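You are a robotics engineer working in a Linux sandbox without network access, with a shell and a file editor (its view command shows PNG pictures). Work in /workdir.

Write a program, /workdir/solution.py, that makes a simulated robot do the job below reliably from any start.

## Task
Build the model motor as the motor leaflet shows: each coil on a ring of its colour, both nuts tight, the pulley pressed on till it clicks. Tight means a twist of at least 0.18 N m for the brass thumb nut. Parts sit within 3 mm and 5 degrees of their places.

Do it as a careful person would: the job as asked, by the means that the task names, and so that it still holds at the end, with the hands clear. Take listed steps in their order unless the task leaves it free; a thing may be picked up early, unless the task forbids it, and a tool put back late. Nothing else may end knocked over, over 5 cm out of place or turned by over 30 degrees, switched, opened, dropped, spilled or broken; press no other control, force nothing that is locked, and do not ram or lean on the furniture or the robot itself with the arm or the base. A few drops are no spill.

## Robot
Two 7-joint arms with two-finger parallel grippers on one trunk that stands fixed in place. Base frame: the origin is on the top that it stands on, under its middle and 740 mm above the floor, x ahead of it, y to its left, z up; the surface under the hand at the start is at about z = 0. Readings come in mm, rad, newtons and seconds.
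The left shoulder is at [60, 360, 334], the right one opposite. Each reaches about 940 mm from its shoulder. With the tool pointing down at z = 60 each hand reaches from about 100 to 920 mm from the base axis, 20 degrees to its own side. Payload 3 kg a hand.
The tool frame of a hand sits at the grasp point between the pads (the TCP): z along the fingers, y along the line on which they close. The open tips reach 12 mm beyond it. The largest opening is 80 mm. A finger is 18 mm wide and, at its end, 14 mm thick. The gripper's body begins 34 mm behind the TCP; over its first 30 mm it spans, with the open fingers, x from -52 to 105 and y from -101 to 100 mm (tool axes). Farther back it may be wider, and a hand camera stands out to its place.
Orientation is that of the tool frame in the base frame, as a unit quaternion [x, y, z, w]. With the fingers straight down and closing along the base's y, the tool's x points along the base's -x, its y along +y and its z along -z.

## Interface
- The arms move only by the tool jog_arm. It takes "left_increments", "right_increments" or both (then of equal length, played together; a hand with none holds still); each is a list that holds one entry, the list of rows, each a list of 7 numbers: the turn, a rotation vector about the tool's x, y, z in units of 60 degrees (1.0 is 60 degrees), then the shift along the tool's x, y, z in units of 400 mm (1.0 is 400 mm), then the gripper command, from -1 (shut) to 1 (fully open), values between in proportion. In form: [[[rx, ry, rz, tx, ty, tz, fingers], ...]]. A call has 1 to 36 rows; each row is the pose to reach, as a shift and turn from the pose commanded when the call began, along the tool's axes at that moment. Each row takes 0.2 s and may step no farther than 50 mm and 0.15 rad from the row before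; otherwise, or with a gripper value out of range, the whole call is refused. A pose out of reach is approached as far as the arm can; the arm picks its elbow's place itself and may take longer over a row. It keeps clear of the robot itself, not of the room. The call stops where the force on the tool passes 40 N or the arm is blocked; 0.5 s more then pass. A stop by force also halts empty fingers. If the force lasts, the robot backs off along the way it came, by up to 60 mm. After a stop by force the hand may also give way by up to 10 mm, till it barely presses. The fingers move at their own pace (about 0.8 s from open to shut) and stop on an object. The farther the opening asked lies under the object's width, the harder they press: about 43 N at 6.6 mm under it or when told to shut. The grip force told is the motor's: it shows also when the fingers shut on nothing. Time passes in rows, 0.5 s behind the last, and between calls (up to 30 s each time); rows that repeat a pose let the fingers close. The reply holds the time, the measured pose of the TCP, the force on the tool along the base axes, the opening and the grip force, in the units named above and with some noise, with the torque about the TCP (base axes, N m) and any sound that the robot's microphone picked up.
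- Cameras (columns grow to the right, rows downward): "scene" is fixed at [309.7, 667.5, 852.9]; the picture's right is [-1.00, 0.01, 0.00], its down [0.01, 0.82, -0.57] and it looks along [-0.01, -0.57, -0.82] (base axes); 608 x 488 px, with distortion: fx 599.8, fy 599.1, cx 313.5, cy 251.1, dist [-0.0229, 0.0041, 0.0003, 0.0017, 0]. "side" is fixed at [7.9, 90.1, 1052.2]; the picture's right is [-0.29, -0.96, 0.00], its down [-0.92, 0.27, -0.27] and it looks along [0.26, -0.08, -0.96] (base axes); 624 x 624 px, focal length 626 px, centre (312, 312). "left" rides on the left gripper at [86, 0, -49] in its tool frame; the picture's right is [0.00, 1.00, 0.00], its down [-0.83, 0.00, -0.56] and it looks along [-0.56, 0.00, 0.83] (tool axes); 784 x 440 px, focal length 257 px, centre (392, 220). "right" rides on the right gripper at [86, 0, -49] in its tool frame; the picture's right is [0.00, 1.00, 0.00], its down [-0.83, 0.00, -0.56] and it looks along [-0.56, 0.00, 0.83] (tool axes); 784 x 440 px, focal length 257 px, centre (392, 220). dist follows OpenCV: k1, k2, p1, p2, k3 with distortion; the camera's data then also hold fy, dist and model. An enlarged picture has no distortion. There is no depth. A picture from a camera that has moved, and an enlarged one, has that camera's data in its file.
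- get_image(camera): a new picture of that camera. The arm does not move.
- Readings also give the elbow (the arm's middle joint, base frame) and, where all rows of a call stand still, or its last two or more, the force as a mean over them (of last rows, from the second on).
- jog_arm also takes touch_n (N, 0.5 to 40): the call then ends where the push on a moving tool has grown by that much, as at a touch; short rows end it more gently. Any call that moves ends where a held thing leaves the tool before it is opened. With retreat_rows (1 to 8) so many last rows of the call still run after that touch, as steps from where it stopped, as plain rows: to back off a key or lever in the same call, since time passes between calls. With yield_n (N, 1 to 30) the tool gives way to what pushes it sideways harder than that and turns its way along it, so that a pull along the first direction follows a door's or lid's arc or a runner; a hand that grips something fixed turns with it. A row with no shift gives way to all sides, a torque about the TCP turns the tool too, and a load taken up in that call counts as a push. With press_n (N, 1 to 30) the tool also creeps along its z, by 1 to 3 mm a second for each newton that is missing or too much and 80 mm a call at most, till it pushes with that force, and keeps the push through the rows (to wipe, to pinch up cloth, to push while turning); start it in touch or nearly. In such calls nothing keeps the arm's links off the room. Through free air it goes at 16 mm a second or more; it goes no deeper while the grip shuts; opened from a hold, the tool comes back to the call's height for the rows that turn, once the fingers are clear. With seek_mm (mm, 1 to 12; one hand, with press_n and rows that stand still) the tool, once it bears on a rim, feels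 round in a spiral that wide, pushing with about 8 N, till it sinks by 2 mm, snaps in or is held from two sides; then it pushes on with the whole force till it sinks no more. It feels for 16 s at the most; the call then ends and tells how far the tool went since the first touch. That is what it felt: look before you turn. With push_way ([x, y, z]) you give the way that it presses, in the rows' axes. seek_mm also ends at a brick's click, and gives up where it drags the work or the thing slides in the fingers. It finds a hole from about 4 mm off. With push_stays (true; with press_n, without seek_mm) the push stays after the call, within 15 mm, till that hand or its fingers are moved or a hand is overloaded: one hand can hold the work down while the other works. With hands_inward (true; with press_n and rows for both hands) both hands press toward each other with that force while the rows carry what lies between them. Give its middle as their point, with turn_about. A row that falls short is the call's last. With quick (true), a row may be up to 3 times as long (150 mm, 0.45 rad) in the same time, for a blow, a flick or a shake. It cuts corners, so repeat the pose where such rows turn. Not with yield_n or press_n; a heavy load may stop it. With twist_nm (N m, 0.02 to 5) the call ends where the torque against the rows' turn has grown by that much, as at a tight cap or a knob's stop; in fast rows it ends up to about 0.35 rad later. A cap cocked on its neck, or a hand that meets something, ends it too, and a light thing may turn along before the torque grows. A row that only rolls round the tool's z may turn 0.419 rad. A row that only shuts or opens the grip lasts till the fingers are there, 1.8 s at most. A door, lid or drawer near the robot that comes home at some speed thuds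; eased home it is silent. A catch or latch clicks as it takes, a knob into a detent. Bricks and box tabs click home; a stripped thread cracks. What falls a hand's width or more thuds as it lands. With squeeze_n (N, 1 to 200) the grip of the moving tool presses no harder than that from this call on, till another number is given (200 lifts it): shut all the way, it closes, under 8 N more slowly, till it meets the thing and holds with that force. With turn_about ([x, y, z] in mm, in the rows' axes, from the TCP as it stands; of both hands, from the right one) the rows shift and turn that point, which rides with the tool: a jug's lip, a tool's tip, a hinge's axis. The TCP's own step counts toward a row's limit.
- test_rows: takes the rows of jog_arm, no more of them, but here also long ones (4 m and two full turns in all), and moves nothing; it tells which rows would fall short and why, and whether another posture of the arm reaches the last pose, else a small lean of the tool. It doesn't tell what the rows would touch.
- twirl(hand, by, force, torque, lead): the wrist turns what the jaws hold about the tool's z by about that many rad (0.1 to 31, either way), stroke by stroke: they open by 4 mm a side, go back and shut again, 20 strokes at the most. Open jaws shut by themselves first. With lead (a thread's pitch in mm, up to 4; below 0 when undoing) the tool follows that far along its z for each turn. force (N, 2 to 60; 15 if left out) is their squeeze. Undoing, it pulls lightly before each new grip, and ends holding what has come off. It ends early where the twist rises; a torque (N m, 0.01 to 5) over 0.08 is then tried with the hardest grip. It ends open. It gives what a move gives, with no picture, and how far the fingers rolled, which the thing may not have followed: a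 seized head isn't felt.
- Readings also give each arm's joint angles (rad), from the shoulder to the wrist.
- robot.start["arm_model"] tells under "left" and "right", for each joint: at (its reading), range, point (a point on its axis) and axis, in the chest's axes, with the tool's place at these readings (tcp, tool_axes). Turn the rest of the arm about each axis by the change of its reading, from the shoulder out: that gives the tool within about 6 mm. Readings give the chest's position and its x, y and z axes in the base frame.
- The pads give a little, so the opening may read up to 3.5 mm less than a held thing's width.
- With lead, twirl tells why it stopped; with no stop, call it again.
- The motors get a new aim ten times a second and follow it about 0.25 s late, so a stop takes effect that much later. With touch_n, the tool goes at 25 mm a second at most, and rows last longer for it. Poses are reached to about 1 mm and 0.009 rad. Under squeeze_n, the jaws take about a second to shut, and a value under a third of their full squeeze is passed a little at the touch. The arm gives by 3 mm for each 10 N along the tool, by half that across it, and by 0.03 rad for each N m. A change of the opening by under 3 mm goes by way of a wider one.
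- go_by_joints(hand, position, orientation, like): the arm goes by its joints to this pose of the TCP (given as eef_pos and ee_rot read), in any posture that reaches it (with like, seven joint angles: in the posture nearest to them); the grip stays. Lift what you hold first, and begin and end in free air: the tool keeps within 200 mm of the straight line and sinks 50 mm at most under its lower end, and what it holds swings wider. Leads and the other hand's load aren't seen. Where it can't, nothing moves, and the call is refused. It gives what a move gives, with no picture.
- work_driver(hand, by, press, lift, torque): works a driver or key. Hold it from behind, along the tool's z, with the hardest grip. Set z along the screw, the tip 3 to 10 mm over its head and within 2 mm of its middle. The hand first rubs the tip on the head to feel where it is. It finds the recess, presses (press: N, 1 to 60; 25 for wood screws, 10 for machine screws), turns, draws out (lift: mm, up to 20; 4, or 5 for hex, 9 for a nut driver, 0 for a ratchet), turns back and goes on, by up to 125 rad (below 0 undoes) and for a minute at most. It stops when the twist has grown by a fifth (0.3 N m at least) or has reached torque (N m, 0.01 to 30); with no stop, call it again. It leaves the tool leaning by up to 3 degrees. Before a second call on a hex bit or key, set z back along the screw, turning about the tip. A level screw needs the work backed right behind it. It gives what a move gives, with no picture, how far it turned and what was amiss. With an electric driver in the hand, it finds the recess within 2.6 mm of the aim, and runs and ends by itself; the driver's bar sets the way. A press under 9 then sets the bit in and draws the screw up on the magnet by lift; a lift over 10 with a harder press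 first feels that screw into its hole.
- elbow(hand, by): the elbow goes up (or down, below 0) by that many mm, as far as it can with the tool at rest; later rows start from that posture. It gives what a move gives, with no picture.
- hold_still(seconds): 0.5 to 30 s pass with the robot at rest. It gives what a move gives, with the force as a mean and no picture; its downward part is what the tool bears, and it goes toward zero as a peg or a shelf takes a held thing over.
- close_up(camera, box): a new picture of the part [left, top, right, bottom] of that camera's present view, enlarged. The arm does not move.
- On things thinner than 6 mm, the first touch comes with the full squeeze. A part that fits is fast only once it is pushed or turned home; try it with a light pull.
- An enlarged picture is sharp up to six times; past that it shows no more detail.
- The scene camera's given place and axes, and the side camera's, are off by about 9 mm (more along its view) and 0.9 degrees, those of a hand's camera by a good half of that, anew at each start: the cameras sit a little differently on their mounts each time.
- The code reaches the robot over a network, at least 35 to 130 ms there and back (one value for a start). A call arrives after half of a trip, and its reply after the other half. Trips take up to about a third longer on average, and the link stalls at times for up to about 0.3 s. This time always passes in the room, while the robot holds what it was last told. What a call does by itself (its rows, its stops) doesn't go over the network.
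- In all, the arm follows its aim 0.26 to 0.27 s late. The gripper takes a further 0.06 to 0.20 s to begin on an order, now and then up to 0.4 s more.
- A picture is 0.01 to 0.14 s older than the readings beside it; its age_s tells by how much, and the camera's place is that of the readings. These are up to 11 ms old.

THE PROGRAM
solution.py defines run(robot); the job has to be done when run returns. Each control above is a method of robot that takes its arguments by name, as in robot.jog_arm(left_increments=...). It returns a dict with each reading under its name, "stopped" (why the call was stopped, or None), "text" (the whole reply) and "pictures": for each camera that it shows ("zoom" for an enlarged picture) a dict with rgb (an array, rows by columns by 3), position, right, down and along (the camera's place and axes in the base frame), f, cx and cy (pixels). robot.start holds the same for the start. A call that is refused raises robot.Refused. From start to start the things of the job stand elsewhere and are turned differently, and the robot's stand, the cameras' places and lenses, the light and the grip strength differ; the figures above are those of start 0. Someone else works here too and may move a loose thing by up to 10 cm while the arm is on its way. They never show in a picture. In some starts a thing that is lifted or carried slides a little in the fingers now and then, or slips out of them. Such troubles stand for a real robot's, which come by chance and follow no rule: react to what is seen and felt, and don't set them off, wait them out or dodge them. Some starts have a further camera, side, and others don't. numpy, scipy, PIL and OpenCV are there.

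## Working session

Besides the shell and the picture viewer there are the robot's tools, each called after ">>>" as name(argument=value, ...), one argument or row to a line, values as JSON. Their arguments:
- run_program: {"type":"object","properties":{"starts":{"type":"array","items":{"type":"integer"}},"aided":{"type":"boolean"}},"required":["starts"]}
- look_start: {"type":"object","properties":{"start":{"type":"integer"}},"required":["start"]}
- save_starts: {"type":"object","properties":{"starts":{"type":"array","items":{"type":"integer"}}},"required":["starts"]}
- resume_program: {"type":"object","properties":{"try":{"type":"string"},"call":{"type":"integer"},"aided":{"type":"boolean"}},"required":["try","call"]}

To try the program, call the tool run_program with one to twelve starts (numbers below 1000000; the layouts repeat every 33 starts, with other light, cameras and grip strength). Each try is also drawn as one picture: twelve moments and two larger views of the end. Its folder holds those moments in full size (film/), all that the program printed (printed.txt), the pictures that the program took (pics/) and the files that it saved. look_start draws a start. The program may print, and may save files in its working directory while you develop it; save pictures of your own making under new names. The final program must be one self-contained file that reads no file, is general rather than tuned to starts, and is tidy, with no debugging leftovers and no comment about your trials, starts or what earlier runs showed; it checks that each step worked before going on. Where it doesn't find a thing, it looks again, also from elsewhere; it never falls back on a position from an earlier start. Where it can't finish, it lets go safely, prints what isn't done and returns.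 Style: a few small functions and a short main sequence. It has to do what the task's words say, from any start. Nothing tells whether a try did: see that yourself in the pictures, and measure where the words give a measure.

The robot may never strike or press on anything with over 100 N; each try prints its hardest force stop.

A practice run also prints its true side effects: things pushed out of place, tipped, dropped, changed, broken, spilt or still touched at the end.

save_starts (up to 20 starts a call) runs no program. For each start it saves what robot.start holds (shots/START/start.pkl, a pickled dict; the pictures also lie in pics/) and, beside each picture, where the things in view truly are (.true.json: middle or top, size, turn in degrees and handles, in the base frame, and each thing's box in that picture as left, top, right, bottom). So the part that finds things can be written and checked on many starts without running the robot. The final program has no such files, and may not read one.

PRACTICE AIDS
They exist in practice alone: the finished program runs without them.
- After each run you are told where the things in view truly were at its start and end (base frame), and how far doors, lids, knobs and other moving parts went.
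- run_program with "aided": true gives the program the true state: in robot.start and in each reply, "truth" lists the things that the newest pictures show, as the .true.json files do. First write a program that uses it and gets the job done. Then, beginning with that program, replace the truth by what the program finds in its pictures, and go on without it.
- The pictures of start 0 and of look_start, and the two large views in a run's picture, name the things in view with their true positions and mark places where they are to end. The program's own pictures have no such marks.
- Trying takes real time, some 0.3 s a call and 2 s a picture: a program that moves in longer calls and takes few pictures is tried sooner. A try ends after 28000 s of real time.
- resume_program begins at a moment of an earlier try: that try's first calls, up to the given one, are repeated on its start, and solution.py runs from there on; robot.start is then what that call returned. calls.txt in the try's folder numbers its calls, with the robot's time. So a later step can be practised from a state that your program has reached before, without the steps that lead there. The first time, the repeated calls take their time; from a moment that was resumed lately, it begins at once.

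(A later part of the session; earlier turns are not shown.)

```bash
cd /workdir; cat src/a_head.py src/b_kit.py src/c_arm.py src/d_plan.py src/dev.py
```

```text
"""Builds the model motor of the leaflet with two arms, guided by the hand cameras and by touch.

Lengths are in mm and the base frame, unless said otherwise. A pose is a position and a rotation matrix.
"""
from dataclasses import dataclass, field
from functools import cache

import cv2
import numpy as np
from scipy.optimize import least_squares
from scipy.spatial.transform import Rotation

UP = np.array([0.0, 0.0, 1.0])


class Trouble(Exception):
    """A step did not work."""


def unit(v):
    return v / (np.linalg.norm(v, axis=-1, keepdims=True) + 1e-12)


def turn(axis, degrees):
    return Rotation.from_euler(axis, degrees, degrees=True).as_matrix()


def spin(vector):
    return Rotation.from_rotvec(vector).as_matrix()


def swing(a, b):
    """The shortest rotation that takes direction a to direction b."""
    return Rotation.align_vectors([b], [a])[0].as_matrix()


def angle(a, b):
    return np.degrees(np.arccos(np.clip(np.dot(unit(a), unit(b)), -1, 1)))


def gap(a, b):
    """The distance between two points as seen from above."""
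    return np.linalg.norm((np.asarray(a) - b)[..., :2], axis=-1)


def pointing(yaw, tilt=0.0):
    """Fingers down, turned about the vertical, then leant so that the camera rises."""
    return turn("z", yaw) @ np.diag([-1.0, 1.0, -1.0]) @ turn("y", tilt)


def ring(radius, count):
    t = np.linspace(0, 2 * np.pi, count, endpoint=False)
    return radius * np.stack([np.cos(t), np.sin(t), 0 * t], 1)


# ---------------------------------------------------------------- the kit

PLATE_TOP, CORE_TOP, STUD_TOP, BRIDGE_SEAT = 20.0, 46.0, 100.0, 80.0
CORES = ring(44, 6)
STUDS = np.array([[0.0, 85.0, 0.0], [0.0, -85.0, 0.0]])
MAGNETS = ring(44, 8)
STAND_TOP = 34.0


@dataclass(frozen=True)
class Shape:
    """Upright cylinders (x, y, radius, bottom, top), a block (half x, half y, top) and flat marks (x, y, radius, z)."""
    rods: tuple = ()
    block: tuple = ()
    marks: tuple = ()
    grip: tuple = ()  # the width between the pads, and the height of the pads' middle


def turned(*steps, bore, grip):
    return Shape(tuple((0, 0, *s) for s in steps), (), ((0, 0, bore, 0), (0, 0, bore, steps[-1][2])), grip)


COIL = turned((15, 0, 2), (14, 2, 22), (15, 22, 24), bore=6.2, grip=(30, 17))
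SHAPES = {
    "red coil": COIL, "yellow coil": COIL, "blue coil": COIL,
    "bush": turned((8, 0, 8), (12, 8, 18), bore=4.9, grip=(24, 18.5)),
    "nut": turned((7, 0, 4), (13, 4, 15), bore=3.3, grip=(26, 14)),
    "pulley": turned((17, 0, 3), (13, 3, 13), (17, 13, 16), bore=3.6, grip=(34, 10.5)),
    "spacer": turned((8, 0, 60), bore=4.0, grip=(16, 49)),
    "rotor": Shape(((0, 0, 4, 0, 30), (0, 0, 11, 30, 63), (0, 0, 58, 37, 43), (0, 0, 4, 63, 91), (0, 0, 3, 91, 104)),
                   grip=(8, 80)),
    "bridge": Shape((), (16, 100, 10), ((0, 0, 8.5, 10), (0, 85, 3.8, 10), (0, -85, 3.8, 10)), (32, 10.5)),
    "plate": Shape(tuple((x, y, 5, PLATE_TOP, CORE_TOP) for x, y, _ in CORES)
                   + tuple((x, y, 3, PLATE_TOP, STUD_TOP) for x, y, _ in STUDS), (75, 105, PLATE_TOP),
                   tuple((x, y, 18.2, PLATE_TOP) for x, y, _ in CORES)),
    "stand": Shape((), (92.5, 95, STAND_TOP)),
}


@dataclass(eq=False)
class Thing:
    """A thing of the kit; its origin is the middle of its foot when it stands as in the leaflet."""
    kind: str
    pos: np.ndarray
    rot: np.ndarray = field(default_factory=lambda: np.eye(3))
    score: float = 0.0

    @property
    def shape(self):
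        return SHAPES[self.kind]

    @property
    def axis(self):
        return self.rot[:, 2]

    @property
    def middle(self):
        return self.at([0, 0, height(self.shape) / 2])

    def at(self, points):
        return self.pos + np.asarray(points, float) @ self.rot.T

    def moved(self, pos, rot):
        """The same thing, given in the frame that has this pose."""
        return Thing(self.kind, pos + rot @ self.pos, rot @ self.rot, self.score)


def height(shape):
    return max([rod[4] for rod in shape.rods] + list(shape.block[2:]))


@cache
def skin(shape):
    """Points all over a shape's surface."""
    points = []
    for x, y, radius, bottom, top in shape.rods:
        for z in np.linspace(bottom, top, int((top - bottom) / 7) + 2):
            points.append(ring(radius, max(8, int(radius * 1.3))) + [x, y, z])
        points += [ring(r, int(r) + 1) + [x, y, top] for r in np.arange(0, radius - 4, 8)]
    if shape.block:
        a, b, top = shape.block
        x, y = np.meshgrid(np.linspace(-a, a, int(a / 4) + 1), np.linspace(-b, b, int(b / 4) + 1))
        grid = np.stack([x.ravel(), y.ravel(), 0 * x.ravel()], 1)
        rim = grid[(abs(grid[:, 0]) == a) | (abs(grid[:, 1]) == b)]
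        points += [grid + top * UP, rim + top / 2 * UP, rim]
    return np.concatenate(points)


# ---------------------------------------------------------------- arms and hands

PAD = np.array([0.0, 0.0, 3.0])  # the pads' middle in the tool frame


def hand_boxes(opening, swept=0.0):
    """The hand as boxes (low corner, high corner) in the tool frame, drawn out backwards by swept."""
    w = opening / 2
    boxes = [(-20, -102, -112, 20, 102, -34), (-32, -60, -112, 32, 60, -70), (-53, -17, -84, 0, 17, -45),
             (74, -16, -84, 109, 16, -48), (0, -8, -98, 80, 8, -68), (-47, -92, -150, 47, 92, -107)]
    for out, back, front in ((15, -6, 12), (21, -14, -6), (27, -34, -14)):
        boxes += [(-10, w, back, 10, w + out, front), (-10, -w - out, back, 10, -w, front)]
    boxes = np.array(boxes, float)
    boxes[:, 2] -= swept
    return boxes[:, :3], boxes[:, 3:]


def clearance(pos, rot, boxes, cloud, cap=30.0):
    """How far boxes carried at a pose keep from the points of a cloud; below 0 they reach into it."""
    low, high = boxes
    local = (cloud - pos) @ rot
    local = local[((local > low.min(0) - cap) & (local < high.max(0) + cap)).all(1)]
    over = np.maximum(low - local[:, None], local[:, None] - high)
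    return (np.linalg.norm(np.maximum(over, 0), axis=2) + np.minimum(over.max(2), 0)).min(initial=cap)


def lowest(pos, rot, boxes):
    return pos[2] + np.minimum(boxes[0] * rot[2], boxes[1] * rot[2]).sum(1).min()


class Chain:
    """An arm's kinematics, for many postures at once."""

    def __init__(self, model, chest):
        self.zero = np.array(model["at"])
        self.low, self.high = np.array(model["range"]).T
        self.points, self.axes = np.array(model["point"]) + chest, unit(np.array(model["axis"]))
        self.tcp, self.tool = np.array(model["tcp"]) + chest, np.array(model["tool_axes"]).T
        self.shoulder = self.points[0]

    def forward(self, q):
        rot, shift, points, axes = np.tile(np.eye(3), (len(q), 1, 1)), 0.0, [], []
        for k in range(7):
            points.append(rot @ self.points[k] + shift)
            axes.append(rot @ self.axes[k])
            rot = rot @ spin((q[:, k] - self.zero[k])[:, None] * self.axes[k])
            shift = points[-1] - rot @ self.points[k]
        return rot @ self.tcp + shift, rot @ self.tool, np.stack(points, 1), np.stack(axes, 1)

    def strain(self, q):
        """How far each joint is toward its stop, from -1 to 1."""
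        return (2 * q - self.low - self.high) / (self.high - self.low)

    def solve(self, pos, rot, q, steps=40):
        """Postures near q for these poses, kept off the stops, and which of them reach."""
        for step in range(steps):
            now, facing, points, axes = self.forward(q)
            error = np.c_[(pos - now) / 300, Rotation.from_matrix(rot @ facing.transpose(0, 2, 1)).as_rotvec()]
            columns = np.concatenate([np.cross(axes, now[:, None] - points) / 300, axes], 2)
            jacobian = columns.transpose(0, 2, 1)
            inverse = columns @ np.linalg.inv(jacobian @ columns + 1e-3 * np.eye(6))
            ease = -0.2 * self.strain(q) ** 9 * (step < steps - 6)
            change = ease + (inverse @ (error[..., None] - jacobian @ ease[..., None]))[..., 0]
            change *= np.minimum(1, 0.4 / (abs(change).max(1, keepdims=True) + 1e-9))
            q = np.clip(q + change, self.low + 0.03, self.high - 0.03)
        return q, np.linalg.norm(error, axis=1) < 0.006

    def seeds(self, pos):
        """Postures to search from: elbow up, elbow to either side, wrist turned over; each with two rolls."""
        away = pos - self.shoulder
        bearing = np.arctan2(away[:, 1], away[:, 0]) * np.sign(self.axes[0, 2])
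        table = [(a, b, c, 2.4, d, e, roll) for roll in (-2.2, 0.6) for a, b, c, d, e in (
            (0, 0, 0, 0, 0.9), (-0.9, -0.8, 0.9, 0.7, 0.9), (0.9, -0.8, -0.9, -0.7, 0.9),
            (1.1, -0.4, -0.9, 2.4, -0.4), (-1.1, -0.4, 0.9, -2.4, -0.4))]
        return np.array(table)[None] + bearing[:, None, None] * np.eye(7)[0]


class Hand:
    """One arm with its gripper and camera, and the last readings of them."""

    def __init__(self, robot, side):
        self.robot, self.side = robot, side
        self.chain = Chain(robot.start["arm_model"][side], np.array(robot.start["chest position"]))
        self.mount = np.zeros(6)  # the camera's turn and shift from its given place
        self.calibrated = False
        self.held = None  # the held thing, in the tool frame
        self.opening = 80.0
        self.read(robot.start)

    def read(self, reply):
        self.pos = np.array(reply[f"{self.side}_eef_pos"])
        self.rot = Rotation.from_quat(reply[f"{self.side}_ee_rot"]).as_matrix()
        self.q = np.array(reply[f"{self.side}_joint angles"])
        self.force = np.array(reply[f"{self.side}_contact_force"])
        self.width = reply[f"{self.side}_width"]
        return reply

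    def rows(self, pos, rot, step=40.0, rest=0):
        shift = self.rot.T @ (pos - self.pos)
        twist = Rotation.from_matrix(self.rot.T @ rot).as_rotvec()
        count = int(min(max(np.linalg.norm(shift) / step, np.linalg.norm(twist) / 0.14) + 1, 36 - rest))
        parts = np.minimum(np.arange(1, count + rest + 1) / count, 1)
        rows = [[*(t * twist / np.radians(60)), *(t * shift / 400), self.opening / 40 - 1] for t in parts]
        return {f"{self.side}_increments": [np.array(rows).tolist()]}

    def jog(self, pos, rot=None, step=40.0, rest=0, **options):
        """Goes straight to a pose."""
        return self.read(self.robot.jog_arm(**self.rows(pos, self.rot if rot is None else rot, step, rest), **options))

    def can_jog(self, pos, rot):
        return f"{self.side} hand would fall short" not in self.robot.test_rows(**self.rows(pos, rot))

    def settle(self, pos, rot, within=0.35, **options):
        """Goes straight to a pose, and corrects what the joints' friction leaves over."""
        for _ in range(4):
            reply = self.jog(pos, rot, **options)
            if reply["stopped"] or gap(self.pos, pos) < within and abs(self.pos - pos)[2] < 1:
                break
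        return reply

    def fingers(self, opening, **options):
        self.opening = float(np.clip(opening, 0, 80))
        return self.jog(self.pos, **options)

    def go(self, pos, rot, q):
        """Goes to a pose by the joints; False if the robot refuses."""
        try:
            reply = self.robot.go_by_joints(hand=self.side, position=pos.tolist(), like=q.tolist(),
                                            orientation=Rotation.from_matrix(rot).as_quat().tolist())
        except self.robot.Refused:
            return False
        self.read(reply)
        return np.linalg.norm(self.pos - pos) < 8

    def boxes(self):
        """The hand and what it holds, as boxes."""
        low, high = hand_boxes(self.width)
        if self.held:
            points = self.held.at(skin(self.held.shape))
            low, high = np.vstack([low, points.min(0)]), np.vstack([high, points.max(0)])
        return low, high


# ---------------------------------------------------------------- planning moves

@dataclass(eq=False)
class Plan:
    """A working pose of a hand, the pose over it from which it is approached, and the posture there."""
    hand: Hand
    pos: np.ndarray
    rot: np.ndarray
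    over: np.ndarray
    cost: float = 0.0
    q: np.ndarray = None


def robot_cloud(hands):
    """The robot's own fixed parts: the arms' pedestals and the mast."""
    mast = Shape(((0, 0, 50, 0, 110), (-30, 0, 35, 110, 500), (25, 0, 35, 70, 125)))
    pedestal = Shape(((-35, 0, 95, 0, 30), (0, 0, 72, 0, 400)))
    return np.vstack([skin(mast)] + [skin(pedestal) + hand.chain.shoulder * [1, 1, 0] for hand in hands])


def arm_clearance(points, cloud, cap=30.0):
    """How far the wrist and the forearm keep from a cloud, given the joints' points."""
    balls = np.array([points[5], (points[5] + points[6]) / 2, 0.7 * points[5] + 0.3 * points[3], points[3]])
    near = cloud[cloud[:, 2] > balls[:, 2].min() - 90]
    return (np.linalg.norm(near[:, None] - balls, axis=2) - 60).min(initial=cap)


def reachable(plans, cloud, roll_room=0.0):
    """Those plans that their arm reaches, each with its best posture; cheapest first."""
    found = []
    for hand in {plan.hand for plan in plans}:
        own, chain = [plan for plan in plans if plan.hand is hand], hand.chain
        seeds = chain.seeds(np.array([plan.pos for plan in own]))
        each = seeds.shape[1]
        pos, rot, over = (np.repeat([getattr(p, key) for p in own], each, 0) for key in ("pos", "rot", "over"))
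        q, good = chain.solve(pos, rot, seeds.reshape(-1, 7))
        q_over, good_over = chain.solve(over, rot, q, steps=16)
        strain = np.maximum(abs(chain.strain(q)), abs(chain.strain(q_over)))
        strain[:, 6] += roll_room
        cost = (3 * (strain ** 12).sum(1) + abs(q[:, 2]) + 1.5 * abs(q[:, 4]) + 0.4 * abs(q_over - hand.q).max(1)
                + 2 * abs(q_over - q).max(1))
        cost[~(good & good_over)] = np.inf
        joints = chain.forward(q)[2]
        for k, plan in enumerate(own):
            best = k * each + cost[k * each:(k + 1) * each].argmin()
            if np.isfinite(cost[best]):
                plan.q = q_over[best]
                plan.cost += cost[best] + 0.3 * (30 - arm_clearance(joints[best], cloud))
                found.append(plan)
    return sorted(found, key=lambda plan: plan.cost)


def with_room(plans, opening, cloud, least=1.0):
    """Those plans that leave the hand room on its way in, with the lack of room added to their cost."""
    found = []
    for plan in plans:
        boxes = hand_boxes(opening, swept=np.linalg.norm(plan.over - plan.pos))
        room = clearance(plan.pos, plan.rot, boxes, cloud)
        if room >= least and lowest(plan.pos, plan.rot, boxes) > 0.8:
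            plan.cost += 60 / (room + 3)
            found.append(plan)
    return found


def route_clearance(hand, postures, cloud):
    """The least room that the hand has when the joints go evenly from one posture to the next."""
    legs = [np.linspace(a, b, int(abs(b - a).max() * 10) + 3)[1:-1] for a, b in zip(postures, postures[1:])]
    pos, rot, joints, _ = hand.chain.forward(np.vstack(legs))
    boxes = hand.boxes()
    return min(min(clearance(p, r, boxes, cloud), lowest(p, r, boxes), arm_clearance(j, cloud) + 10)
               for p, r, j in zip(pos, rot, joints))


def routes(hand, pos, rot, q):
    """Ways to a pose as lists of stops: the direct one, then ever higher ones."""
    yield [(pos, rot, q)]
    for level in (190, 260, 340, 420):
        stops = []
        for p, r, posture in ((hand.pos, hand.rot, hand.q), (pos, rot, q)):
            if p[2] < level - 20:
                raised = np.array([p[0], p[1], level])
                posture, good = hand.chain.solve(raised[None], r[None], posture[None], steps=16)
                stops += [(raised, r, posture[0])] if good[0] else []
        yield stops + [(pos, rot, q)]


def travel(hand, pos, rot, q, cloud):
    """Takes the hand to a pose in free air, by the lowest way that is clear; False if there is none."""
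    ends = min(clearance(p, r, hand.boxes(), cloud) for p, r in ((hand.pos, hand.rot), (pos, rot)))
    for stops in routes(hand, pos, rot, q):
        if route_clearance(hand, [hand.q] + [stop[2] for stop in stops], cloud) > min(22, ends - 3):
            if all(hand.go(*stop) for stop in stops):
                return True
    return False


# ---- development only
import time as _time
_LOG = open("log.txt", "w")
np.set_printoptions(suppress=True, precision=1, linewidth=200)
def log(*a):
    print(*a, file=_LOG, flush=True)
class Spy:
    def __init__(self, robot):
        self._r = robot; self.start = robot.start; self.Refused = robot.Refused; self.n = 0; self.t = 0
    def __getattr__(self, name):
        def call(**kw):
            side = kw.get("hand") or kw.get("camera") or ("left" if "left_increments" in kw else "right")
            args = {k: v for k, v in kw.items() if not k.endswith("increments") and k not in ("hand", "camera", "like", "orientation", "position")}
            self.n += 1
            try:
                r = getattr(self._r, name)(**kw)
            except self.Refused as e:
                log(f"  #{self.n} {name} {side} REFUSED {e}", np.round(kw.get("position", 0)), np.round(kw.get("like", 0), 2).tolist()); raise
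            extra = [l for l in r["text"].split("\n") if not l.startswith(("left_", "right_", "chest", "time_s", "left joints", "right joints", "head", "taken")) and "has an f" not in l]
            if "time_s" in r:
                rows = kw.get(side + "_increments")
                d = np.array(rows[0][-1][3:6]) * 400 if rows else ""
                dq = f"dq {abs(np.array(kw['like']) - r[side + '_joint angles']).max():.2f}" if "like" in kw else ""
                log(f"  #{self.n} t{r['time_s']} {name} {side[0]} {d} {args or ''} -> {r[side + '_eef_pos']} F{r[side + '_contact_force']} w{r[side + '_width']} g{r[side + '_grip_force']} {dq}", extra or "")
            else:
                for p in r["pictures"].values(): p["call"] = self.n
                log(f"  #{self.n} {name} {side[0]} {args or ''}", extra or "")
            return r
        return call
```

```bash
cd /workdir; cat exp/e4.py; cat runs/008_start0/log.txt | cut -c1-220
```

```text
NAMES={'bronze bush':'bush','brass thumb nut':'nut','belt pulley':'pulley','spacer tube':'spacer','magnet rotor':'rotor','bearing bridge':'bridge'}
def snap(hand,k=3):
    hand.robot.close_up(camera=hand.side,box=[int(392-392/k),int(min(320-220/k,440-440/k)),int(392+392/k),int(min(320+220/k,440))])
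def run(robot):
    T=robot.start['truth'];robot=Spy(robot)
    L,R=hands=[Hand(robot,s) for s in('left','right')]
    loose=[]
    for t in T:
        k=NAMES.get(t['name'],t['name'])
        if k in SHAPES: loose.append(Thing(k,np.array([*t['centre'][:2],t['foot_top_z'][0]]),turn('z',t['yaw']+90)))
    plate=Thing('plate',np.array([315.3,29.9,0.]));fixed=[plate,Thing('stand',np.array([309.,-235,0]),turn('z',6))]
    leaf=np.array([[-96+u*.5,v,u*.866] for u in range(0,306,8) for v in range(-210,211,10)])@turn('z',4).T+[595,53,0]
    static=np.vstack([robot_cloud(hands),leaf])
    def cloud(skip=None): return np.vstack([static]+[t.at(skin(t.shape)) for t in loose+fixed if t is not skip])
    def park(h):
        s=np.sign(h.chain.shoulder[1]);p=np.array([150,s*750,380.])
        if np.linalg.norm(h.pos-p)>20:
            pl=reachable([Plan(h,p,pointing(s*75),p)],static)[0];log('park',travel(h,pl.over,pl.rot,pl.q,cloud()))
    for h in hands: h.jog(np.array([min(h.pos[0],520),h.pos[1],400.]))
    def arrive(plans):
        for pl in plans[:8]:
            park(L if pl.hand is R else R)
            if travel(pl.hand,pl.over,pl.rot,pl.q,cloud()) and pl.hand.can_jog(pl.pos,pl.rot):
                log('plan',pl.hand.side,'yaw',round(np.degrees(np.arctan2(-pl.rot[1,0],-pl.rot[0,0]))),'cost',round(pl.cost,1),np.round(pl.q,2).tolist());return pl
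        raise Trouble('no plan')
    steps=[('bush',[0,0,12],20),('red coil',CORES[2]+[0,0,20],46),('red coil',CORES[5]+[0,0,20],46),('yellow coil',CORES[0]+[0,0,20],46),('yellow coil',CORES[3]+[0,0,20],46),('blue coil',CORES[1]+[0,0,20],46),('blue coil',CORES[4]+[0,0,20],46),
      ('rotor',[0,0,12],30),('spacer',STUDS[0]+[0,0,20],100),('spacer',STUDS[1]+[0,0,20],100),('bridge',[0,0,80],116),('bush',[0,0,82],116),('nut',STUDS[0]+[0,0,90],100),('nut',STUDS[1]+[0,0,90],100),('pulley',[0,0,103],116)]
    for kind,seat,entry in steps:
        log('=====',kind,robot.n)
        t=[t for t in loose if t.kind==kind][-1];w,gz=t.shape.grip
        yaws=range(0,360,15) if kind!='bridge' else (90,270)
        plans=[]
        for h in hands:
            for y in yaws:
                r=t.rot@pointing(y);p=t.at([0,0,gz])-r@PAD;plans.append(Plan(h,p,r,p+110*UP))
        t0=_time.time();c=cloud(t);plans=reachable(with_room(plans,w+16,c),static);log('plans',len(plans),_time.time()-t0)
        pl=arrive(plans);h=pl.hand;h.opening=w+16
        h.settle(pl.pos+25*UP,pl.rot);h.settle(pl.pos,pl.rot)
        h.fingers(0)
        loose.remove(t);h.held=Thing(kind,h.rot.T@(t.pos-h.pos),h.rot.T@t.rot);log('held',h.held.pos);h.held.pos[1]=0
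        h.jog(pl.over);snap(h)
        goal=plate.at(seat);plans=[]
        for y in (range(0,360,15) if kind!='bridge' else (0,180)):
            r=plate.rot@turn('z',y)@h.held.rot.T;p=goal-r@h.held.pos;plans.append(Plan(h,p,r,p+(entry-seat[2]+25)*UP))
        pl=arrive(reachable(with_room(plans,w+8,cloud()),static,.15*(kind=='nut')))
        robot.get_image(camera=h.side);snap(h,2)
        h.settle(pl.pos+(entry-seat[2]+3)*UP,pl.rot);log('aim',pl.pos)
        if kind=='nut':
            h.jog(pl.pos,pl.rot,touch_n=4,step=5);snap(h)
            for i in range(4):
                r=h.read(robot.twirl(hand=h.side,by=31,force=15,torque=0.25,lead=1.0));snap(h)
                if 'twist' in r['text'] : break
        else:
            h.jog(pl.pos-3*UP,pl.rot,touch_n=6,step=5);log('depth',h.pos-pl.pos)
            if h.pos[2]-pl.pos[2]>2 and kind!='pulley':
                h.jog(h.pos,rest=3,press_n=12,seek_mm=3);log('depth',h.pos-pl.pos)
            if kind=='pulley':
                for f in (15,28):
                    h.jog(h.pos,rest=5,press_n=f);log('depth',h.pos-pl.pos)
            snap(h)
            h.fingers(w+8)
        h.held=None;fixed.append(Thing(kind,goal,plate.rot));h.jog(h.pos+60*UP);snap(h,2)
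    park(L);park(R)
    robot.close_up(camera='scene',box=[245,160,370,260]);robot.close_up(camera='side',box=[220,230,380,390])
  #1 t1.2 jog_arm l [   0.     0.  -100.5]  -> [502.6, 231.6, 399.9] F[-0.6, -0.5, 0.2] w80.2 g0.1  
  #2 t2.6 jog_arm r [  51.9    0.  -100.9]  -> [520.6, -264.8, 400.1] F[-0.7, -0.6, -0.6] w80.0 g0.1  
===== bush 2
plans 48 0.28304052352905273
  #3 t6.0 go_by_joints r   -> [149.0, -750.3, 379.5] F[1.3, -0.2, -1.0] w80.0 g0.0 dq 0.00 
park True
  #4 t8.6 go_by_joints l   -> [191.7, -99.1, 131.4] F[-0.8, 0.0, 0.3] w80.2 g0.1 dq 0.05 
  #5 test_rows l  ['every row is in reach']
plan left yaw -30 cost 3.7 [1.32, 0.16, -0.02, 2.48, 0.01, 0.51, 0.76]
  #6 t9.8 jog_arm l [-0.2  0.4 84.9]  -> [193.2, -97.1, 47.2] F[-1.0, -0.6, 0.5] w39.8 g0.0  
  #7 t10.6 jog_arm l [ 0.1 -2.2  0.7]  -> [191.3, -100.2, 46.8] F[0.1, 0.2, 0.4] w39.8 g0.2  
  #8 t11.4 jog_arm l [-0.   1.4  0.3]  -> [191.3, -99.1, 45.9] F[0.2, -0.6, 0.1] w39.8 g0.1  
  #9 t12.2 jog_arm l [-0.6  0.4 -0.6]  -> [192.6, -98.0, 46.6] F[-0.2, -0.1, 0.3] w39.8 g0.1  
  #10 t12.9 jog_arm l [-0.  -1.2 25.1]  -> [191.5, -100.9, 22.4] F[0.1, 0.4, -0.4] w39.8 g0.1  
  #11 t13.7 jog_arm l [0.5 1.9 0.9]  -> [192.3, -98.4, 20.2] F[-0.3, 0.2, 0.2] w39.8 g0.0  
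  #12 t14.5 jog_arm l [-0.  -0.7 -1.3]  -> [192.1, -98.5, 21.6] F[0.6, 0.4, 0.7] w39.8 g0.0  
  #13 t15.2 jog_arm l [-0.2 -0.5  0.1]  -> [191.2, -100.4, 21.5] F[0.4, -1.1, -0.2] w39.8 g0.1  
  #14 t16.5 jog_arm l [0. 0. 0.]  -> [191.3, -100.4, 21.4] F[0.0, 0.1, -0.1] w0.0 g33.3  
held [ 0.   1.6 21.4]
  #15 t17.7 jog_arm l [   0.5    1.4 -110.1]  -> [193.3, -96.9, 131.6] F[-0.5, 0.5, -0.4] w0.0 g33.2  
  #16 close_up l {'box': [261, 246, 522, 393]} 
  #17 t18.9 go_by_joints l   -> [193.6, -96.3, 190.4] F[-0.8, -0.6, 0.7] w0.0 g33.0 dq 0.01 
  #18 t20.2 go_by_joints l   -> [315.6, 30.0, 189.7] F[-0.4, 0.0, -0.4] w0.0 g33.2 dq 0.01 
  #19 t21.6 go_by_joints l   -> [315.1, 29.8, 66.7] F[-0.1, -0.2, 0.5] w0.0 g33.8 dq 0.03 
  #20 test_rows l  ['every row is in reach']
plan left yaw -30 cost 14.3 [0.9, 0.23, 0.01, 2.65, -0.0, 0.26, 0.38]
  #21 get_image l  
  #22 close_up l {'box': [196, 210, 588, 430]} 
  #23 t22.5 jog_arm l [-0.4  0.2 22.3]  -> [315.6, 30.5, 44.3] F[-0.8, 0.5, -0.3] w0.0 g33.3  
  #24 t23.3 jog_arm l [-0.1 -0.6 -0.1]  -> [315.4, 29.5, 44.6] F[0.1, 0.3, 0.4] w0.0 g33.0  
  #25 t24.1 jog_arm l [0.2 0.3 0.2]  -> [315.4, 29.5, 44.6] F[0.1, 0.1, -0.4] w0.0 g33.2  
  #26 t24.9 jog_arm l [0.2 0.3 0.2]  -> [315.5, 30.9, 43.6] F[0.1, -1.3, 1.0] w0.0 g33.2  
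aim [315.4  29.9  33.4]
  #27 t26.4 jog_arm l [-0.5 -0.9 13.2] {'touch_n': 6} -> [315.4, 29.0, 32.4] F[0.6, 0.2, 1.1] w0.0 g33.2  ["stopped in row 3 (left hand): the force on the tool changed by as much as was asked; the commanded pose now lies
depth [ 0.  -0.9 -1. ]
  #28 close_up l {'box': [261, 246, 522, 393]} 
  #29 t27.6 jog_arm l [0. 0. 0.]  -> [315.3, 29.1, 32.4] F[0.5, 0.0, 0.6] w32.2 g0.1  
  #30 t28.6 jog_arm l [ -0.1   0.1 -60. ]  -> [315.4, 29.6, 91.4] F[0.2, -0.6, -0.2] w32.2 g0.0  
  #31 close_up l {'box': [196, 210, 588, 430]} 
===== red coil 31
plans 39 0.276226282119751
  #32 t33.3 go_by_joints l   -> [149.5, 749.7, 380.5] F[0.2, -1.0, 0.3] w32.2 g0.0 dq 0.00 
park True
  #33 t38.1 go_by_joints r   -> [258.5, 221.0, 130.2] F[0.1, -0.8, 0.3] w80.0 g0.0 dq 0.01 
  #34 test_rows r  ['every row is in reach']
plan right yaw 58 cost 3.4 [1.2, 0.47, 0.04, 1.98, -0.03, 0.7, 0.25]
  #35 t39.3 jog_arm r [-0.  -0.1 85.2]  -> [258.7, 221.4, 46.1] F[-0.2, 0.2, 0.0] w46.0 g0.1  
  #36 t40.1 jog_arm r [ 0.2 -0.5  1.1]  -> [259.4, 220.9, 45.1] F[-0.2, -0.5, -0.1] w46.0 g0.0  
  #37 t40.9 jog_arm r [0.1 0.4 0.1]  -> [258.4, 221.0, 43.9] F[1.0, 0.5, 0.6] w46.0 g0.0  
  #38 t41.6 jog_arm r [-0.3 -0.5 -1.1]  -> [259.2, 221.0, 45.0] F[-0.2, 0.2, -0.7] w46.0 g0.0  
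  #39 t42.4 jog_arm r [ 0.3  0.2 25. ]  -> [258.5, 220.8, 20.7] F[0.2, -1.0, 0.6] w46.0 g0.1  
  #40 t43.2 jog_arm r [-0.4 -0.3  0.7]  -> [259.6, 220.3, 19.0] F[-0.2, 0.1, 0.1] w46.0 g0.1  
  #41 t44.0 jog_arm r [-0.3  0.9 -1. ]  -> [258.2, 221.9, 20.6] F[-0.3, 0.3, -0.1] w46.0 g0.1  
  #42 t44.7 jog_arm r [ 0.3 -1.2  0.6]  -> [259.8, 220.7, 19.2] F[0.8, 0.5, -0.4] w46.0 g0.0  
  #43 t46.4 jog_arm r [0. 0. 0.]  -> [259.8, 220.7, 19.3] F[-0.5, 1.1, -0.2] w29.2 g43.1  
held [ 0.2  0.9 19.3]
  #44 t48.4 jog_arm r [   0.3    0.6 -110.7]  -> [259.1, 220.5, 129.8] F[-0.6, 0.2, -0.3] w29.2 g42.8  
  #45 close_up r {'box': [261, 246, 522, 393]} 
  #46 t49.5 go_by_joints r   -> [259.4, 220.9, 190.5] F[0.3, 0.4, 0.1] w29.2 g42.5 dq 0.01 
  #47 t52.8 go_by_joints r   -> [293.6, 68.0, 190.1] F[0.8, 0.0, -0.3] w29.2 g42.8 dq 0.06 
  #48 t53.9 go_by_joints r   -> [293.0, 67.8, 90.0] F[-1.0, -0.7, -0.5] w29.2 g42.7 dq 0.01 
  #49 test_rows r  ['every row is in reach']
plan right yaw 120 cost 7.4 [1.19, 0.29, -0.11, 2.44, 0.07, 0.42, -1.07]
  #50 get_image r  
  #51 close_up r {'box': [196, 210, 588, 430]} 
  #52 t54.9 jog_arm r [-0.3 -0.2 21.7]  -> [293.5, 69.0, 68.3] F[0.5, 0.1, -0.8] w29.2 g42.6  
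  #53 t55.6 jog_arm r [0.6 0.7 0. ]  -> [293.4, 67.6, 69.2] F[0.2, 0.7, 0.3] w29.2 g42.7  
  #54 t56.4 jog_arm r [-0.6 -0.1  0.9]  -> [292.4, 68.7, 67.8] F[-0.3, 0.3, -0.4] w29.2 g42.6  
  #55 t57.2 jog_arm r [ 0.9 -0.4 -0.5]  -> [293.5, 68.1, 68.7] F[-0.5, -0.6, -0.4] w29.2 g42.7  
aim [293.2  68.1  39.3]
  #56 t59.4 jog_arm r [-0.3  0.4 32.4] {'touch_n': 6} -> [293.5, 68.2, 38.9] F[-0.2, 0.1, -0.3] w29.2 g42.8  ["stopped in row 7 (right hand): the force on the tool changed by as much as was asked; the commanded pose now 
depth [ 0.3  0.1 -0.4]
  #57 close_up r {'box': [261, 246, 522, 393]} 
  #58 t60.7 jog_arm r [0. 0. 0.]  -> [293.5, 68.2, 38.8] F[0.2, 0.0, 0.3] w38.4 g0.1  
  #59 t61.6 jog_arm r [  0.1  -0.2 -60. ]  -> [294.7, 67.0, 97.9] F[0.3, -0.4, -0.1] w38.4 g0.1  
  #60 close_up r {'box': [196, 210, 588, 430]} 
===== red coil 60
plans 10 0.1571657657623291
  #61 t66.7 go_by_joints r   -> [149.8, -749.7, 380.4] F[0.4, -0.3, -0.1] w38.4 g0.1 dq 0.02 
park True
  #62 t69.5 go_by_joints l   -> [492.6, 322.5, 130.2] F[0.0, 0.0, 0.6] w32.2 g0.0 dq 0.16 
  #63 test_rows l  ['every row is in reach']
plan left yaw -16 cost 4.3 [-0.0, 0.06, 0.08, 2.62, -0.01, 0.46, -0.19]
  #64 t70.8 jog_arm l [-0.3  0.3 85.2]  -> [493.8, 323.3, 45.5] F[-0.8, 0.6, 0.4] w46.2 g0.0  
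  #65 t71.5 jog_arm l [ 0.7 -0.5  0.5]  -> [492.6, 323.7, 44.6] F[0.9, 0.3, -0.5] w46.2 g0.1  
  #66 t72.3 jog_arm l [-0.6 -0.6 -0.4]  -> [492.7, 322.3, 45.4] F[-0.2, -0.3, 0.5] w46.2 g0.0  
  #67 t73.1 jog_arm l [-0.1  0.8  0.4]  -> [493.6, 323.3, 44.5] F[0.0, -0.3, -0.6] w46.2 g0.0  
  #68 t73.8 jog_arm l [ 0.5 -0.3 24.5]  -> [491.8, 322.6, 19.8] F[-0.5, -0.3, -0.3] w46.2 g0.1  
  #69 t74.6 jog_arm l [-1.   0.7 -0.2]  -> [493.8, 323.0, 20.2] F[-0.4, 0.1, -1.1] w46.2 g0.0  
  #70 t75.6 jog_arm l [ 0.8 -0.2  0.2]  -> [492.6, 323.4, 19.0] F[0.5, 0.2, -0.1] w46.2 g0.1  
  #71 t76.4 jog_arm l [-0.5 -0.3 -1. ]  -> [493.8, 323.4, 20.4] F[0.1, -0.3, 0.0] w46.2 g0.0  
  #72 t78.0 jog_arm l [0. 0. 0.]  -> [493.1, 323.1, 20.6] F[0.3, -0.1, 0.2] w29.3 g42.9  
held [ 0.1 -0.1 20.6]
  #73 t79.2 jog_arm l [  -0.2   -0.3 -109.4]  -> [494.7, 322.3, 130.0] F[0.0, -0.1, -1.6] w29.3 g42.9  
  #74 close_up l {'box': [261, 246, 522, 393]} 
  #75 t81.9 go_by_joints l   -> [337.3, -9.0, 91.7] F[0.6, 0.2, -0.3] w29.3 g43.9 dq 0.03 
  #76 test_rows l  ['every row is in reach']
plan left yaw -60 cost 6.9 [0.87, 0.23, 0.05, 2.53, -0.03, 0.38, -0.11]
  #77 get_image l  
  #78 close_up l {'box': [196, 210, 588, 430]} 
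  #79 t82.9 jog_arm l [ 0.7  0.4 22.1]  -> [338.8, -7.6, 68.7] F[-0.2, 0.1, 0.2] w29.3 g42.5  
  #80 t83.7 jog_arm l [ 0.2 -1.6 -0.9]  -> [336.6, -8.7, 69.7] F[-0.8, -0.1, -0.2] w29.3 g42.9  
  #81 t84.4 jog_arm l [0.  0.9 0.1]  -> [336.7, -7.7, 69.3] F[0.0, 0.5, -1.1] w29.3 g42.9  
  #82 t85.2 jog_arm l [-0.8  0.3 -0.3]  -> [336.7, -8.1, 69.8] F[-0.6, 0.2, -0.4] w29.3 g42.8  
aim [337.4  -8.2  40.6]
  #83 t86.4 jog_arm l [-0.3  0.4 32.2] {'touch_n': 6} -> [337.1, -7.9, 64.4] F[1.0, 1.0, -0.4] w29.3 g42.8  ["stopped in row 3 (left hand): the force on the tool changed by as much as was asked; the commanded pose now li
depth [-0.3  0.3 23.8]
  #84 t95.0 jog_arm l [0. 0. 0.] {'press_n': 12, 'seek_mm': 3} -> [335.3, -7.1, 40.6] F[0.1, 0.1, 0.2] w29.3 g43.4  ['the left tool went since the first touch: [-1.2, 1.1, 0.0]', 'stopped in row 4 (left hand): it sank an
depth [-2.1  1.1 -0. ]
  #85 close_up l {'box': [261, 246, 522, 393]} 
  #86 t96.1 jog_arm l [0. 0. 0.]  -> [335.3, -7.1, 40.5] F[-0.2, 0.1, -0.3] w38.1 g0.0  
  #87 t97.1 jog_arm l [ -0.4  -0.  -60. ]  -> [334.4, -6.0, 100.9] F[0.7, -0.3, 0.8] w38.1 g0.1  
  #88 close_up l {'box': [196, 210, 588, 430]} 
===== yellow coil 88
plans 24 0.26764678955078125
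  #89 t99.8 go_by_joints l   -> [461.9, 393.5, 129.7] F[-0.5, -0.4, 0.0] w38.1 g0.1 dq 0.16 
  #90 test_rows l  ['every row is in reach']
plan left yaw 52 cost 3.3 [-0.04, -0.01, -0.04, 2.72, -0.0, 0.43, 0.83]
  #91 t101.2 jog_arm l [ 0.1 -0.3 84.7]  -> [462.3, 393.3, 43.2] F[-0.5, -1.1, 1.1] w46.5 g0.0  
  #92 t102.0 jog_arm l [ 0.4  0.1 -1.8]  -> [462.7, 393.1, 46.3] F[0.9, 0.3, 0.5] w46.5 g0.1  
  #93 t102.8 jog_arm l [0.5 0.5 1.3]  -> [462.5, 393.0, 46.0] F[0.2, 0.7, 0.8] w46.5 g0.1  
  #94 t103.5 jog_arm l [0.3 0.4 1. ]  -> [461.6, 393.1, 44.5] F[-0.1, 0.1, -0.7] w46.5 g0.1  
  #95 t104.3 jog_arm l [-0.2 -0.4 24.5]  -> [462.1, 392.1, 19.7] F[0.6, -1.1, -0.3] w46.5 g0.0  
  #96 t105.1 jog_arm l [-0.6  0.6 -0.3]  -> [462.3, 393.0, 20.8] F[0.9, 0.9, -0.2] w46.5 g0.1  
  #97 t106.6 jog_arm l [0. 0. 0.]  -> [461.7, 393.0, 20.7] F[0.7, -0.4, 0.7] w28.6 g43.2  
held [-0.1 -0.2 20.7]
  #98 t107.8 jog_arm l [  -0.7   -0.2 -109.3]  -> [461.0, 394.7, 131.6] F[0.4, 0.0, -1.1] w28.6 g42.5  
  #99 close_up l {'box': [261, 246, 522, 393]} 
  #100 t111.6 go_by_joints l   -> [359.1, 29.7, 91.6] F[-0.3, -0.7, 0.0] w28.6 g43.0 dq 0.04 
  #101 test_rows l  ['every row is in reach']
plan left yaw -120 cost 14.2 [0.91, 0.2, -0.07, 2.58, 0.05, 0.37, -1.3]
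  #102 get_image l  
  #103 close_up l {'box': [196, 210, 588, 430]} 
  #104 t112.5 jog_arm l [ 0.5  0.1 21.9]  -> [359.5, 30.7, 70.6] F[-0.5, 0.4, -0.8] w28.6 g42.7  
  #105 t113.3 jog_arm l [-0.6  0.2  0.9]  -> [359.1, 29.8, 69.8] F[0.0, 0.3, -0.4] w28.6 g43.7  
  #106 t114.1 jog_arm l [0.4 0.1 0.1]  -> [359.4, 29.8, 68.5] F[0.0, 0.3, 0.3] w28.6 g43.3  
  #107 t114.9 jog_arm l [ 0.2 -0.1 -1.2]  -> [359.3, 29.9, 70.4] F[0.0, 0.1, -1.3] w28.6 g43.0  
aim [359.4  30.1  40.7]
  #108 t116.0 jog_arm l [ 0.3  0.  32.7] {'touch_n': 6} -> [359.0, 29.9, 64.6] F[-0.5, 1.7, -0.4] w28.6 g43.0  ["stopped in row 3 (left hand): the force on the tool changed by as much as was asked; the commanded pose now
depth [-0.4 -0.2 23.9]
  #109 t119.7 jog_arm l [0. 0. 0.] {'press_n': 12, 'seek_mm': 3} -> [358.9, 30.8, 40.5] F[0.8, -0.4, -0.3] w28.6 g42.2  ['the left tool went since the first touch: [-0.5, 0.9, -24.2]', 'stopped in row 4 (left hand): it s
depth [-0.5  0.7 -0.2]
  #110 close_up l {'box': [261, 246, 522, 393]} 
  #111 t120.9 jog_arm l [0. 0. 0.]  -> [358.9, 30.7, 40.5] F[-0.4, -0.5, 0.0] w37.6 g0.0  
  #112 t121.9 jog_arm l [ -0.3   0.3 -60. ]  -> [360.1, 31.1, 100.1] F[0.7, 0.5, 0.3] w37.6 g0.0  
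  #113 close_up l {'box': [196, 210, 588, 430]} 
===== yellow coil 113
plans 32 0.2670285701751709
  #114 t123.4 go_by_joints l   -> [359.8, 31.4, 190.0] F[0.5, 0.5, 0.4] w37.6 g0.1 dq 0.03 
  #115 t127.8 go_by_joints l   -> [149.6, 750.5, 380.0] F[0.1, 0.4, 0.7] w37.6 g0.0 dq 0.00 
park True
  #116 t133.3 go_by_joints r   -> [171.5, 171.0, 129.7] F[0.6, -0.3, 0.4] w38.4 g0.1 dq 0.04 
  #117 test_rows r  ['every row is in reach']
plan right yaw 42 cost 3.4 [1.37, 0.3, -0.0, 2.25, 0.0, 0.59, 0.63]
  #118 t134.6 jog_arm r [-0.3 -0.5 84.7]  -> [173.0, 171.4, 45.0] F[0.5, 0.3, 0.5] w46.4 g0.2  
  #119 t135.3 jog_arm r [1.  0.4 0. ]  -> [171.5, 171.2, 45.2] F[0.8, -0.2, 0.8] w46.4 g0.1  
  #120 t136.1 jog_arm r [-0.2 -0.5  0.2]  -> [172.4, 171.3, 44.8] F[0.0, -0.4, 0.5] w46.4 g0.0  
  #121 t136.9 jog_arm r [ 0.5  0.  -0.2]  -> [172.0, 170.8, 44.7] F[0.3, -0.7, 0.0] w46.4 g0.0  
  #122 t137.7 jog_arm r [-0.1  0.1 24.7]  -> [172.1, 170.5, 21.1] F[0.0, 0.3, 0.5] w46.4 g0.0  
  #123 t138.4 jog_arm r [-0.3  0.4  1.1]  -> [172.1, 170.4, 19.8] F[-0.5, -0.1, 0.7] w46.4 g0.0  
  #124 t139.2 jog_arm r [-0.3  0.5 -0.2]  -> [171.9, 171.3, 20.1] F[0.4, -0.1, -0.8] w46.4 g0.0  
  #125 t140.7 jog_arm r [0. 0. 0.]  -> [171.9, 171.3, 20.0] F[0.6, 0.7, -0.2] w29.3 g42.7  
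held [ 0.1 -0.4 20. ]
  #126 t142.0 jog_arm r [   0.2    0.2 -110. ]  -> [171.5, 171.8, 128.9] F[0.4, 0.8, 0.8] w29.3 g43.0  
  #127 close_up r {'box': [261, 246, 522, 393]} 
```

```bash
cd /workdir; ls runs/008_start0/pics | grep png | tr '\n' ' '; cat mont.py; cat vis0.py; cat truth.py; cat runs/008_start0/printed.txt | head -50
```

```text
000_left.png 000_right.png 000_scene.png 000_side.png 019_zoom.png 025_left.png 026_zoom.png 032_zoom.png 036_zoom.png 053_zoom.png 059_right.png 060_zoom.png 067_zoom.png 070_zoom.png 087_zoom.png 090_left.png 091_zoom.png 100_zoom.png 103_zoom.png 116_zoom.png 119_left.png 120_zoom.png 129_zoom.png 132_zoom.png 149_zoom.png import sys,cv2,numpy as np,glob
def mont(ims,cols,out,labels=None,scale=1):
    h=max(i.shape[0] for i in ims);w=max(i.shape[1] for i in ims)
    rows=(len(ims)+cols-1)//cols
    M=np.zeros((rows*h,cols*w,3),np.uint8)
    for k,i in enumerate(ims):
        r,c=divmod(k,cols);M[r*h:r*h+i.shape[0],c*w:c*w+i.shape[1]]=i
    if scale!=1:M=cv2.resize(M,None,fx=scale,fy=scale,interpolation=cv2.INTER_AREA)
    if labels:
        for k,l in enumerate(labels):
            r,c=divmod(k,cols);cv2.putText(M,str(l),(int(c*w*scale)+4,int(r*h*scale)+16),0,.55,(0,0,0),3);cv2.putText(M,str(l),(int(c*w*scale)+4,int(r*h*scale)+16),0,.55,(0,255,255),1)
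    cv2.imwrite(out,M)
if __name__=='__main__':
    d=sys.argv[1];cols=int(sys.argv[2]);scale=float(sys.argv[3])
    fs=[glob.glob(f'{d}/pics/{int(n):03d}_*.png')[0] for n in sys.argv[4:]]
    mont([cv2.imread(f) for f in fs],cols,'/workdir/v/a.png',sys.argv[4:],scale)
import numpy as np,cv2,json,glob
from scipy.spatial.transform import Rotation as Rot
from scipy.optimize import least_squares
from scipy.ndimage import map_coordinates,gaussian_filter
def load(d,n):
    f=glob.glob(f'{d}/pics/{int(n):03d}_*.png')[0]
    j=json.load(open(f[:-4]+'.json'));j['rgb']=cv2.imread(f)[:,:,::-1].copy();return j
class V:
    def __init__(s,j,cal=np.zeros(6)):
        s.j=j;s.rgb=j['rgb'];s.f=j['f'];s.c=np.array([j['cx'],j['cy']])-.5
        M=np.array([j['right'],j['down'],j['along']],float);u,_,vt=np.linalg.svd(M);s.M0=u@vt;s.C0=np.array(j['position'],float);s.set(cal)
    def set(s,cal):
        s.M=Rot.from_rotvec(cal[:3]).as_matrix()@s.M0;s.C=s.C0+s.M0.T@cal[3:6];return s
    def proj(s,P):
        q=(np.asarray(P,float)-s.C)@s.M.T;return s.c+s.f*q[...,:2]/q[...,2:]
    def ray(s,uv):
        q=(np.asarray(uv,float)-s.c)/s.f;return np.concatenate([q,np.ones(q.shape[:-1]+(1,))],-1)@s.M
    def plane(s,uv,z):
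        r=s.ray(uv);return s.C+r*((z-s.C[2])/r[...,2:])
def edges(v,P,Q,span,n=41):
    a=v.proj(P-Q*span);b=v.proj(P+Q*span);t=np.linspace(0,1,n)[None,:,None]
    uv=a[:,None]*(1-t)+b[:,None]*t
    im=v.rgb.astype(np.float32)
    s=np.stack([map_coordinates(im[...,k],[uv[...,1],uv[...,0]],order=1,cval=np.nan) for k in range(3)],-1)
    g=np.linalg.norm(gaussian_filter(s,(0,1.5,0),order=(0,1,0)),axis=-1)
    ok=np.isfinite(g).all(1);g=np.nan_to_num(g)
    k=np.clip(g.argmax(1),1,n-2);i=np.arange(len(P))
    d=.5*(g[i,k-1]-g[i,k+1])/(g[i,k-1]-2*g[i,k]+g[i,k+1]-1e-9)
    tt=((k+np.clip(d,-1,1))/(n-1))[:,None]
    return a*(1-tt)+b*tt,ok
import json,glob,pickle,numpy as np
def things(i):
    out=[]
    for f in glob.glob(f'/workdir/shots/{i}/pics/*.true.json'):
        for t in json.load(open(f))['things']:
            if not any(o['name']==t['name'] and o['centre']==t['centre'] for o in out): out.append(t)
    return sorted(out,key=lambda t:t['name'])
Traceback (most recent call last):
  File "solution.py", line 456, in run
    pl=arrive(reachable(with_room(plans,w+8,cloud()),static,.15*(kind=='nut')))
  File "solution.py", line 436, in arrive
    raise Trouble('no plan')
<run_path>.Trouble: no plan
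```

```bash
cd /workdir; python3 mont.py runs/008_start0 3 0.62 19 25 26 53 59 60 67 70 87 91 100 103 120 129 132
```

```text
(no output)
```

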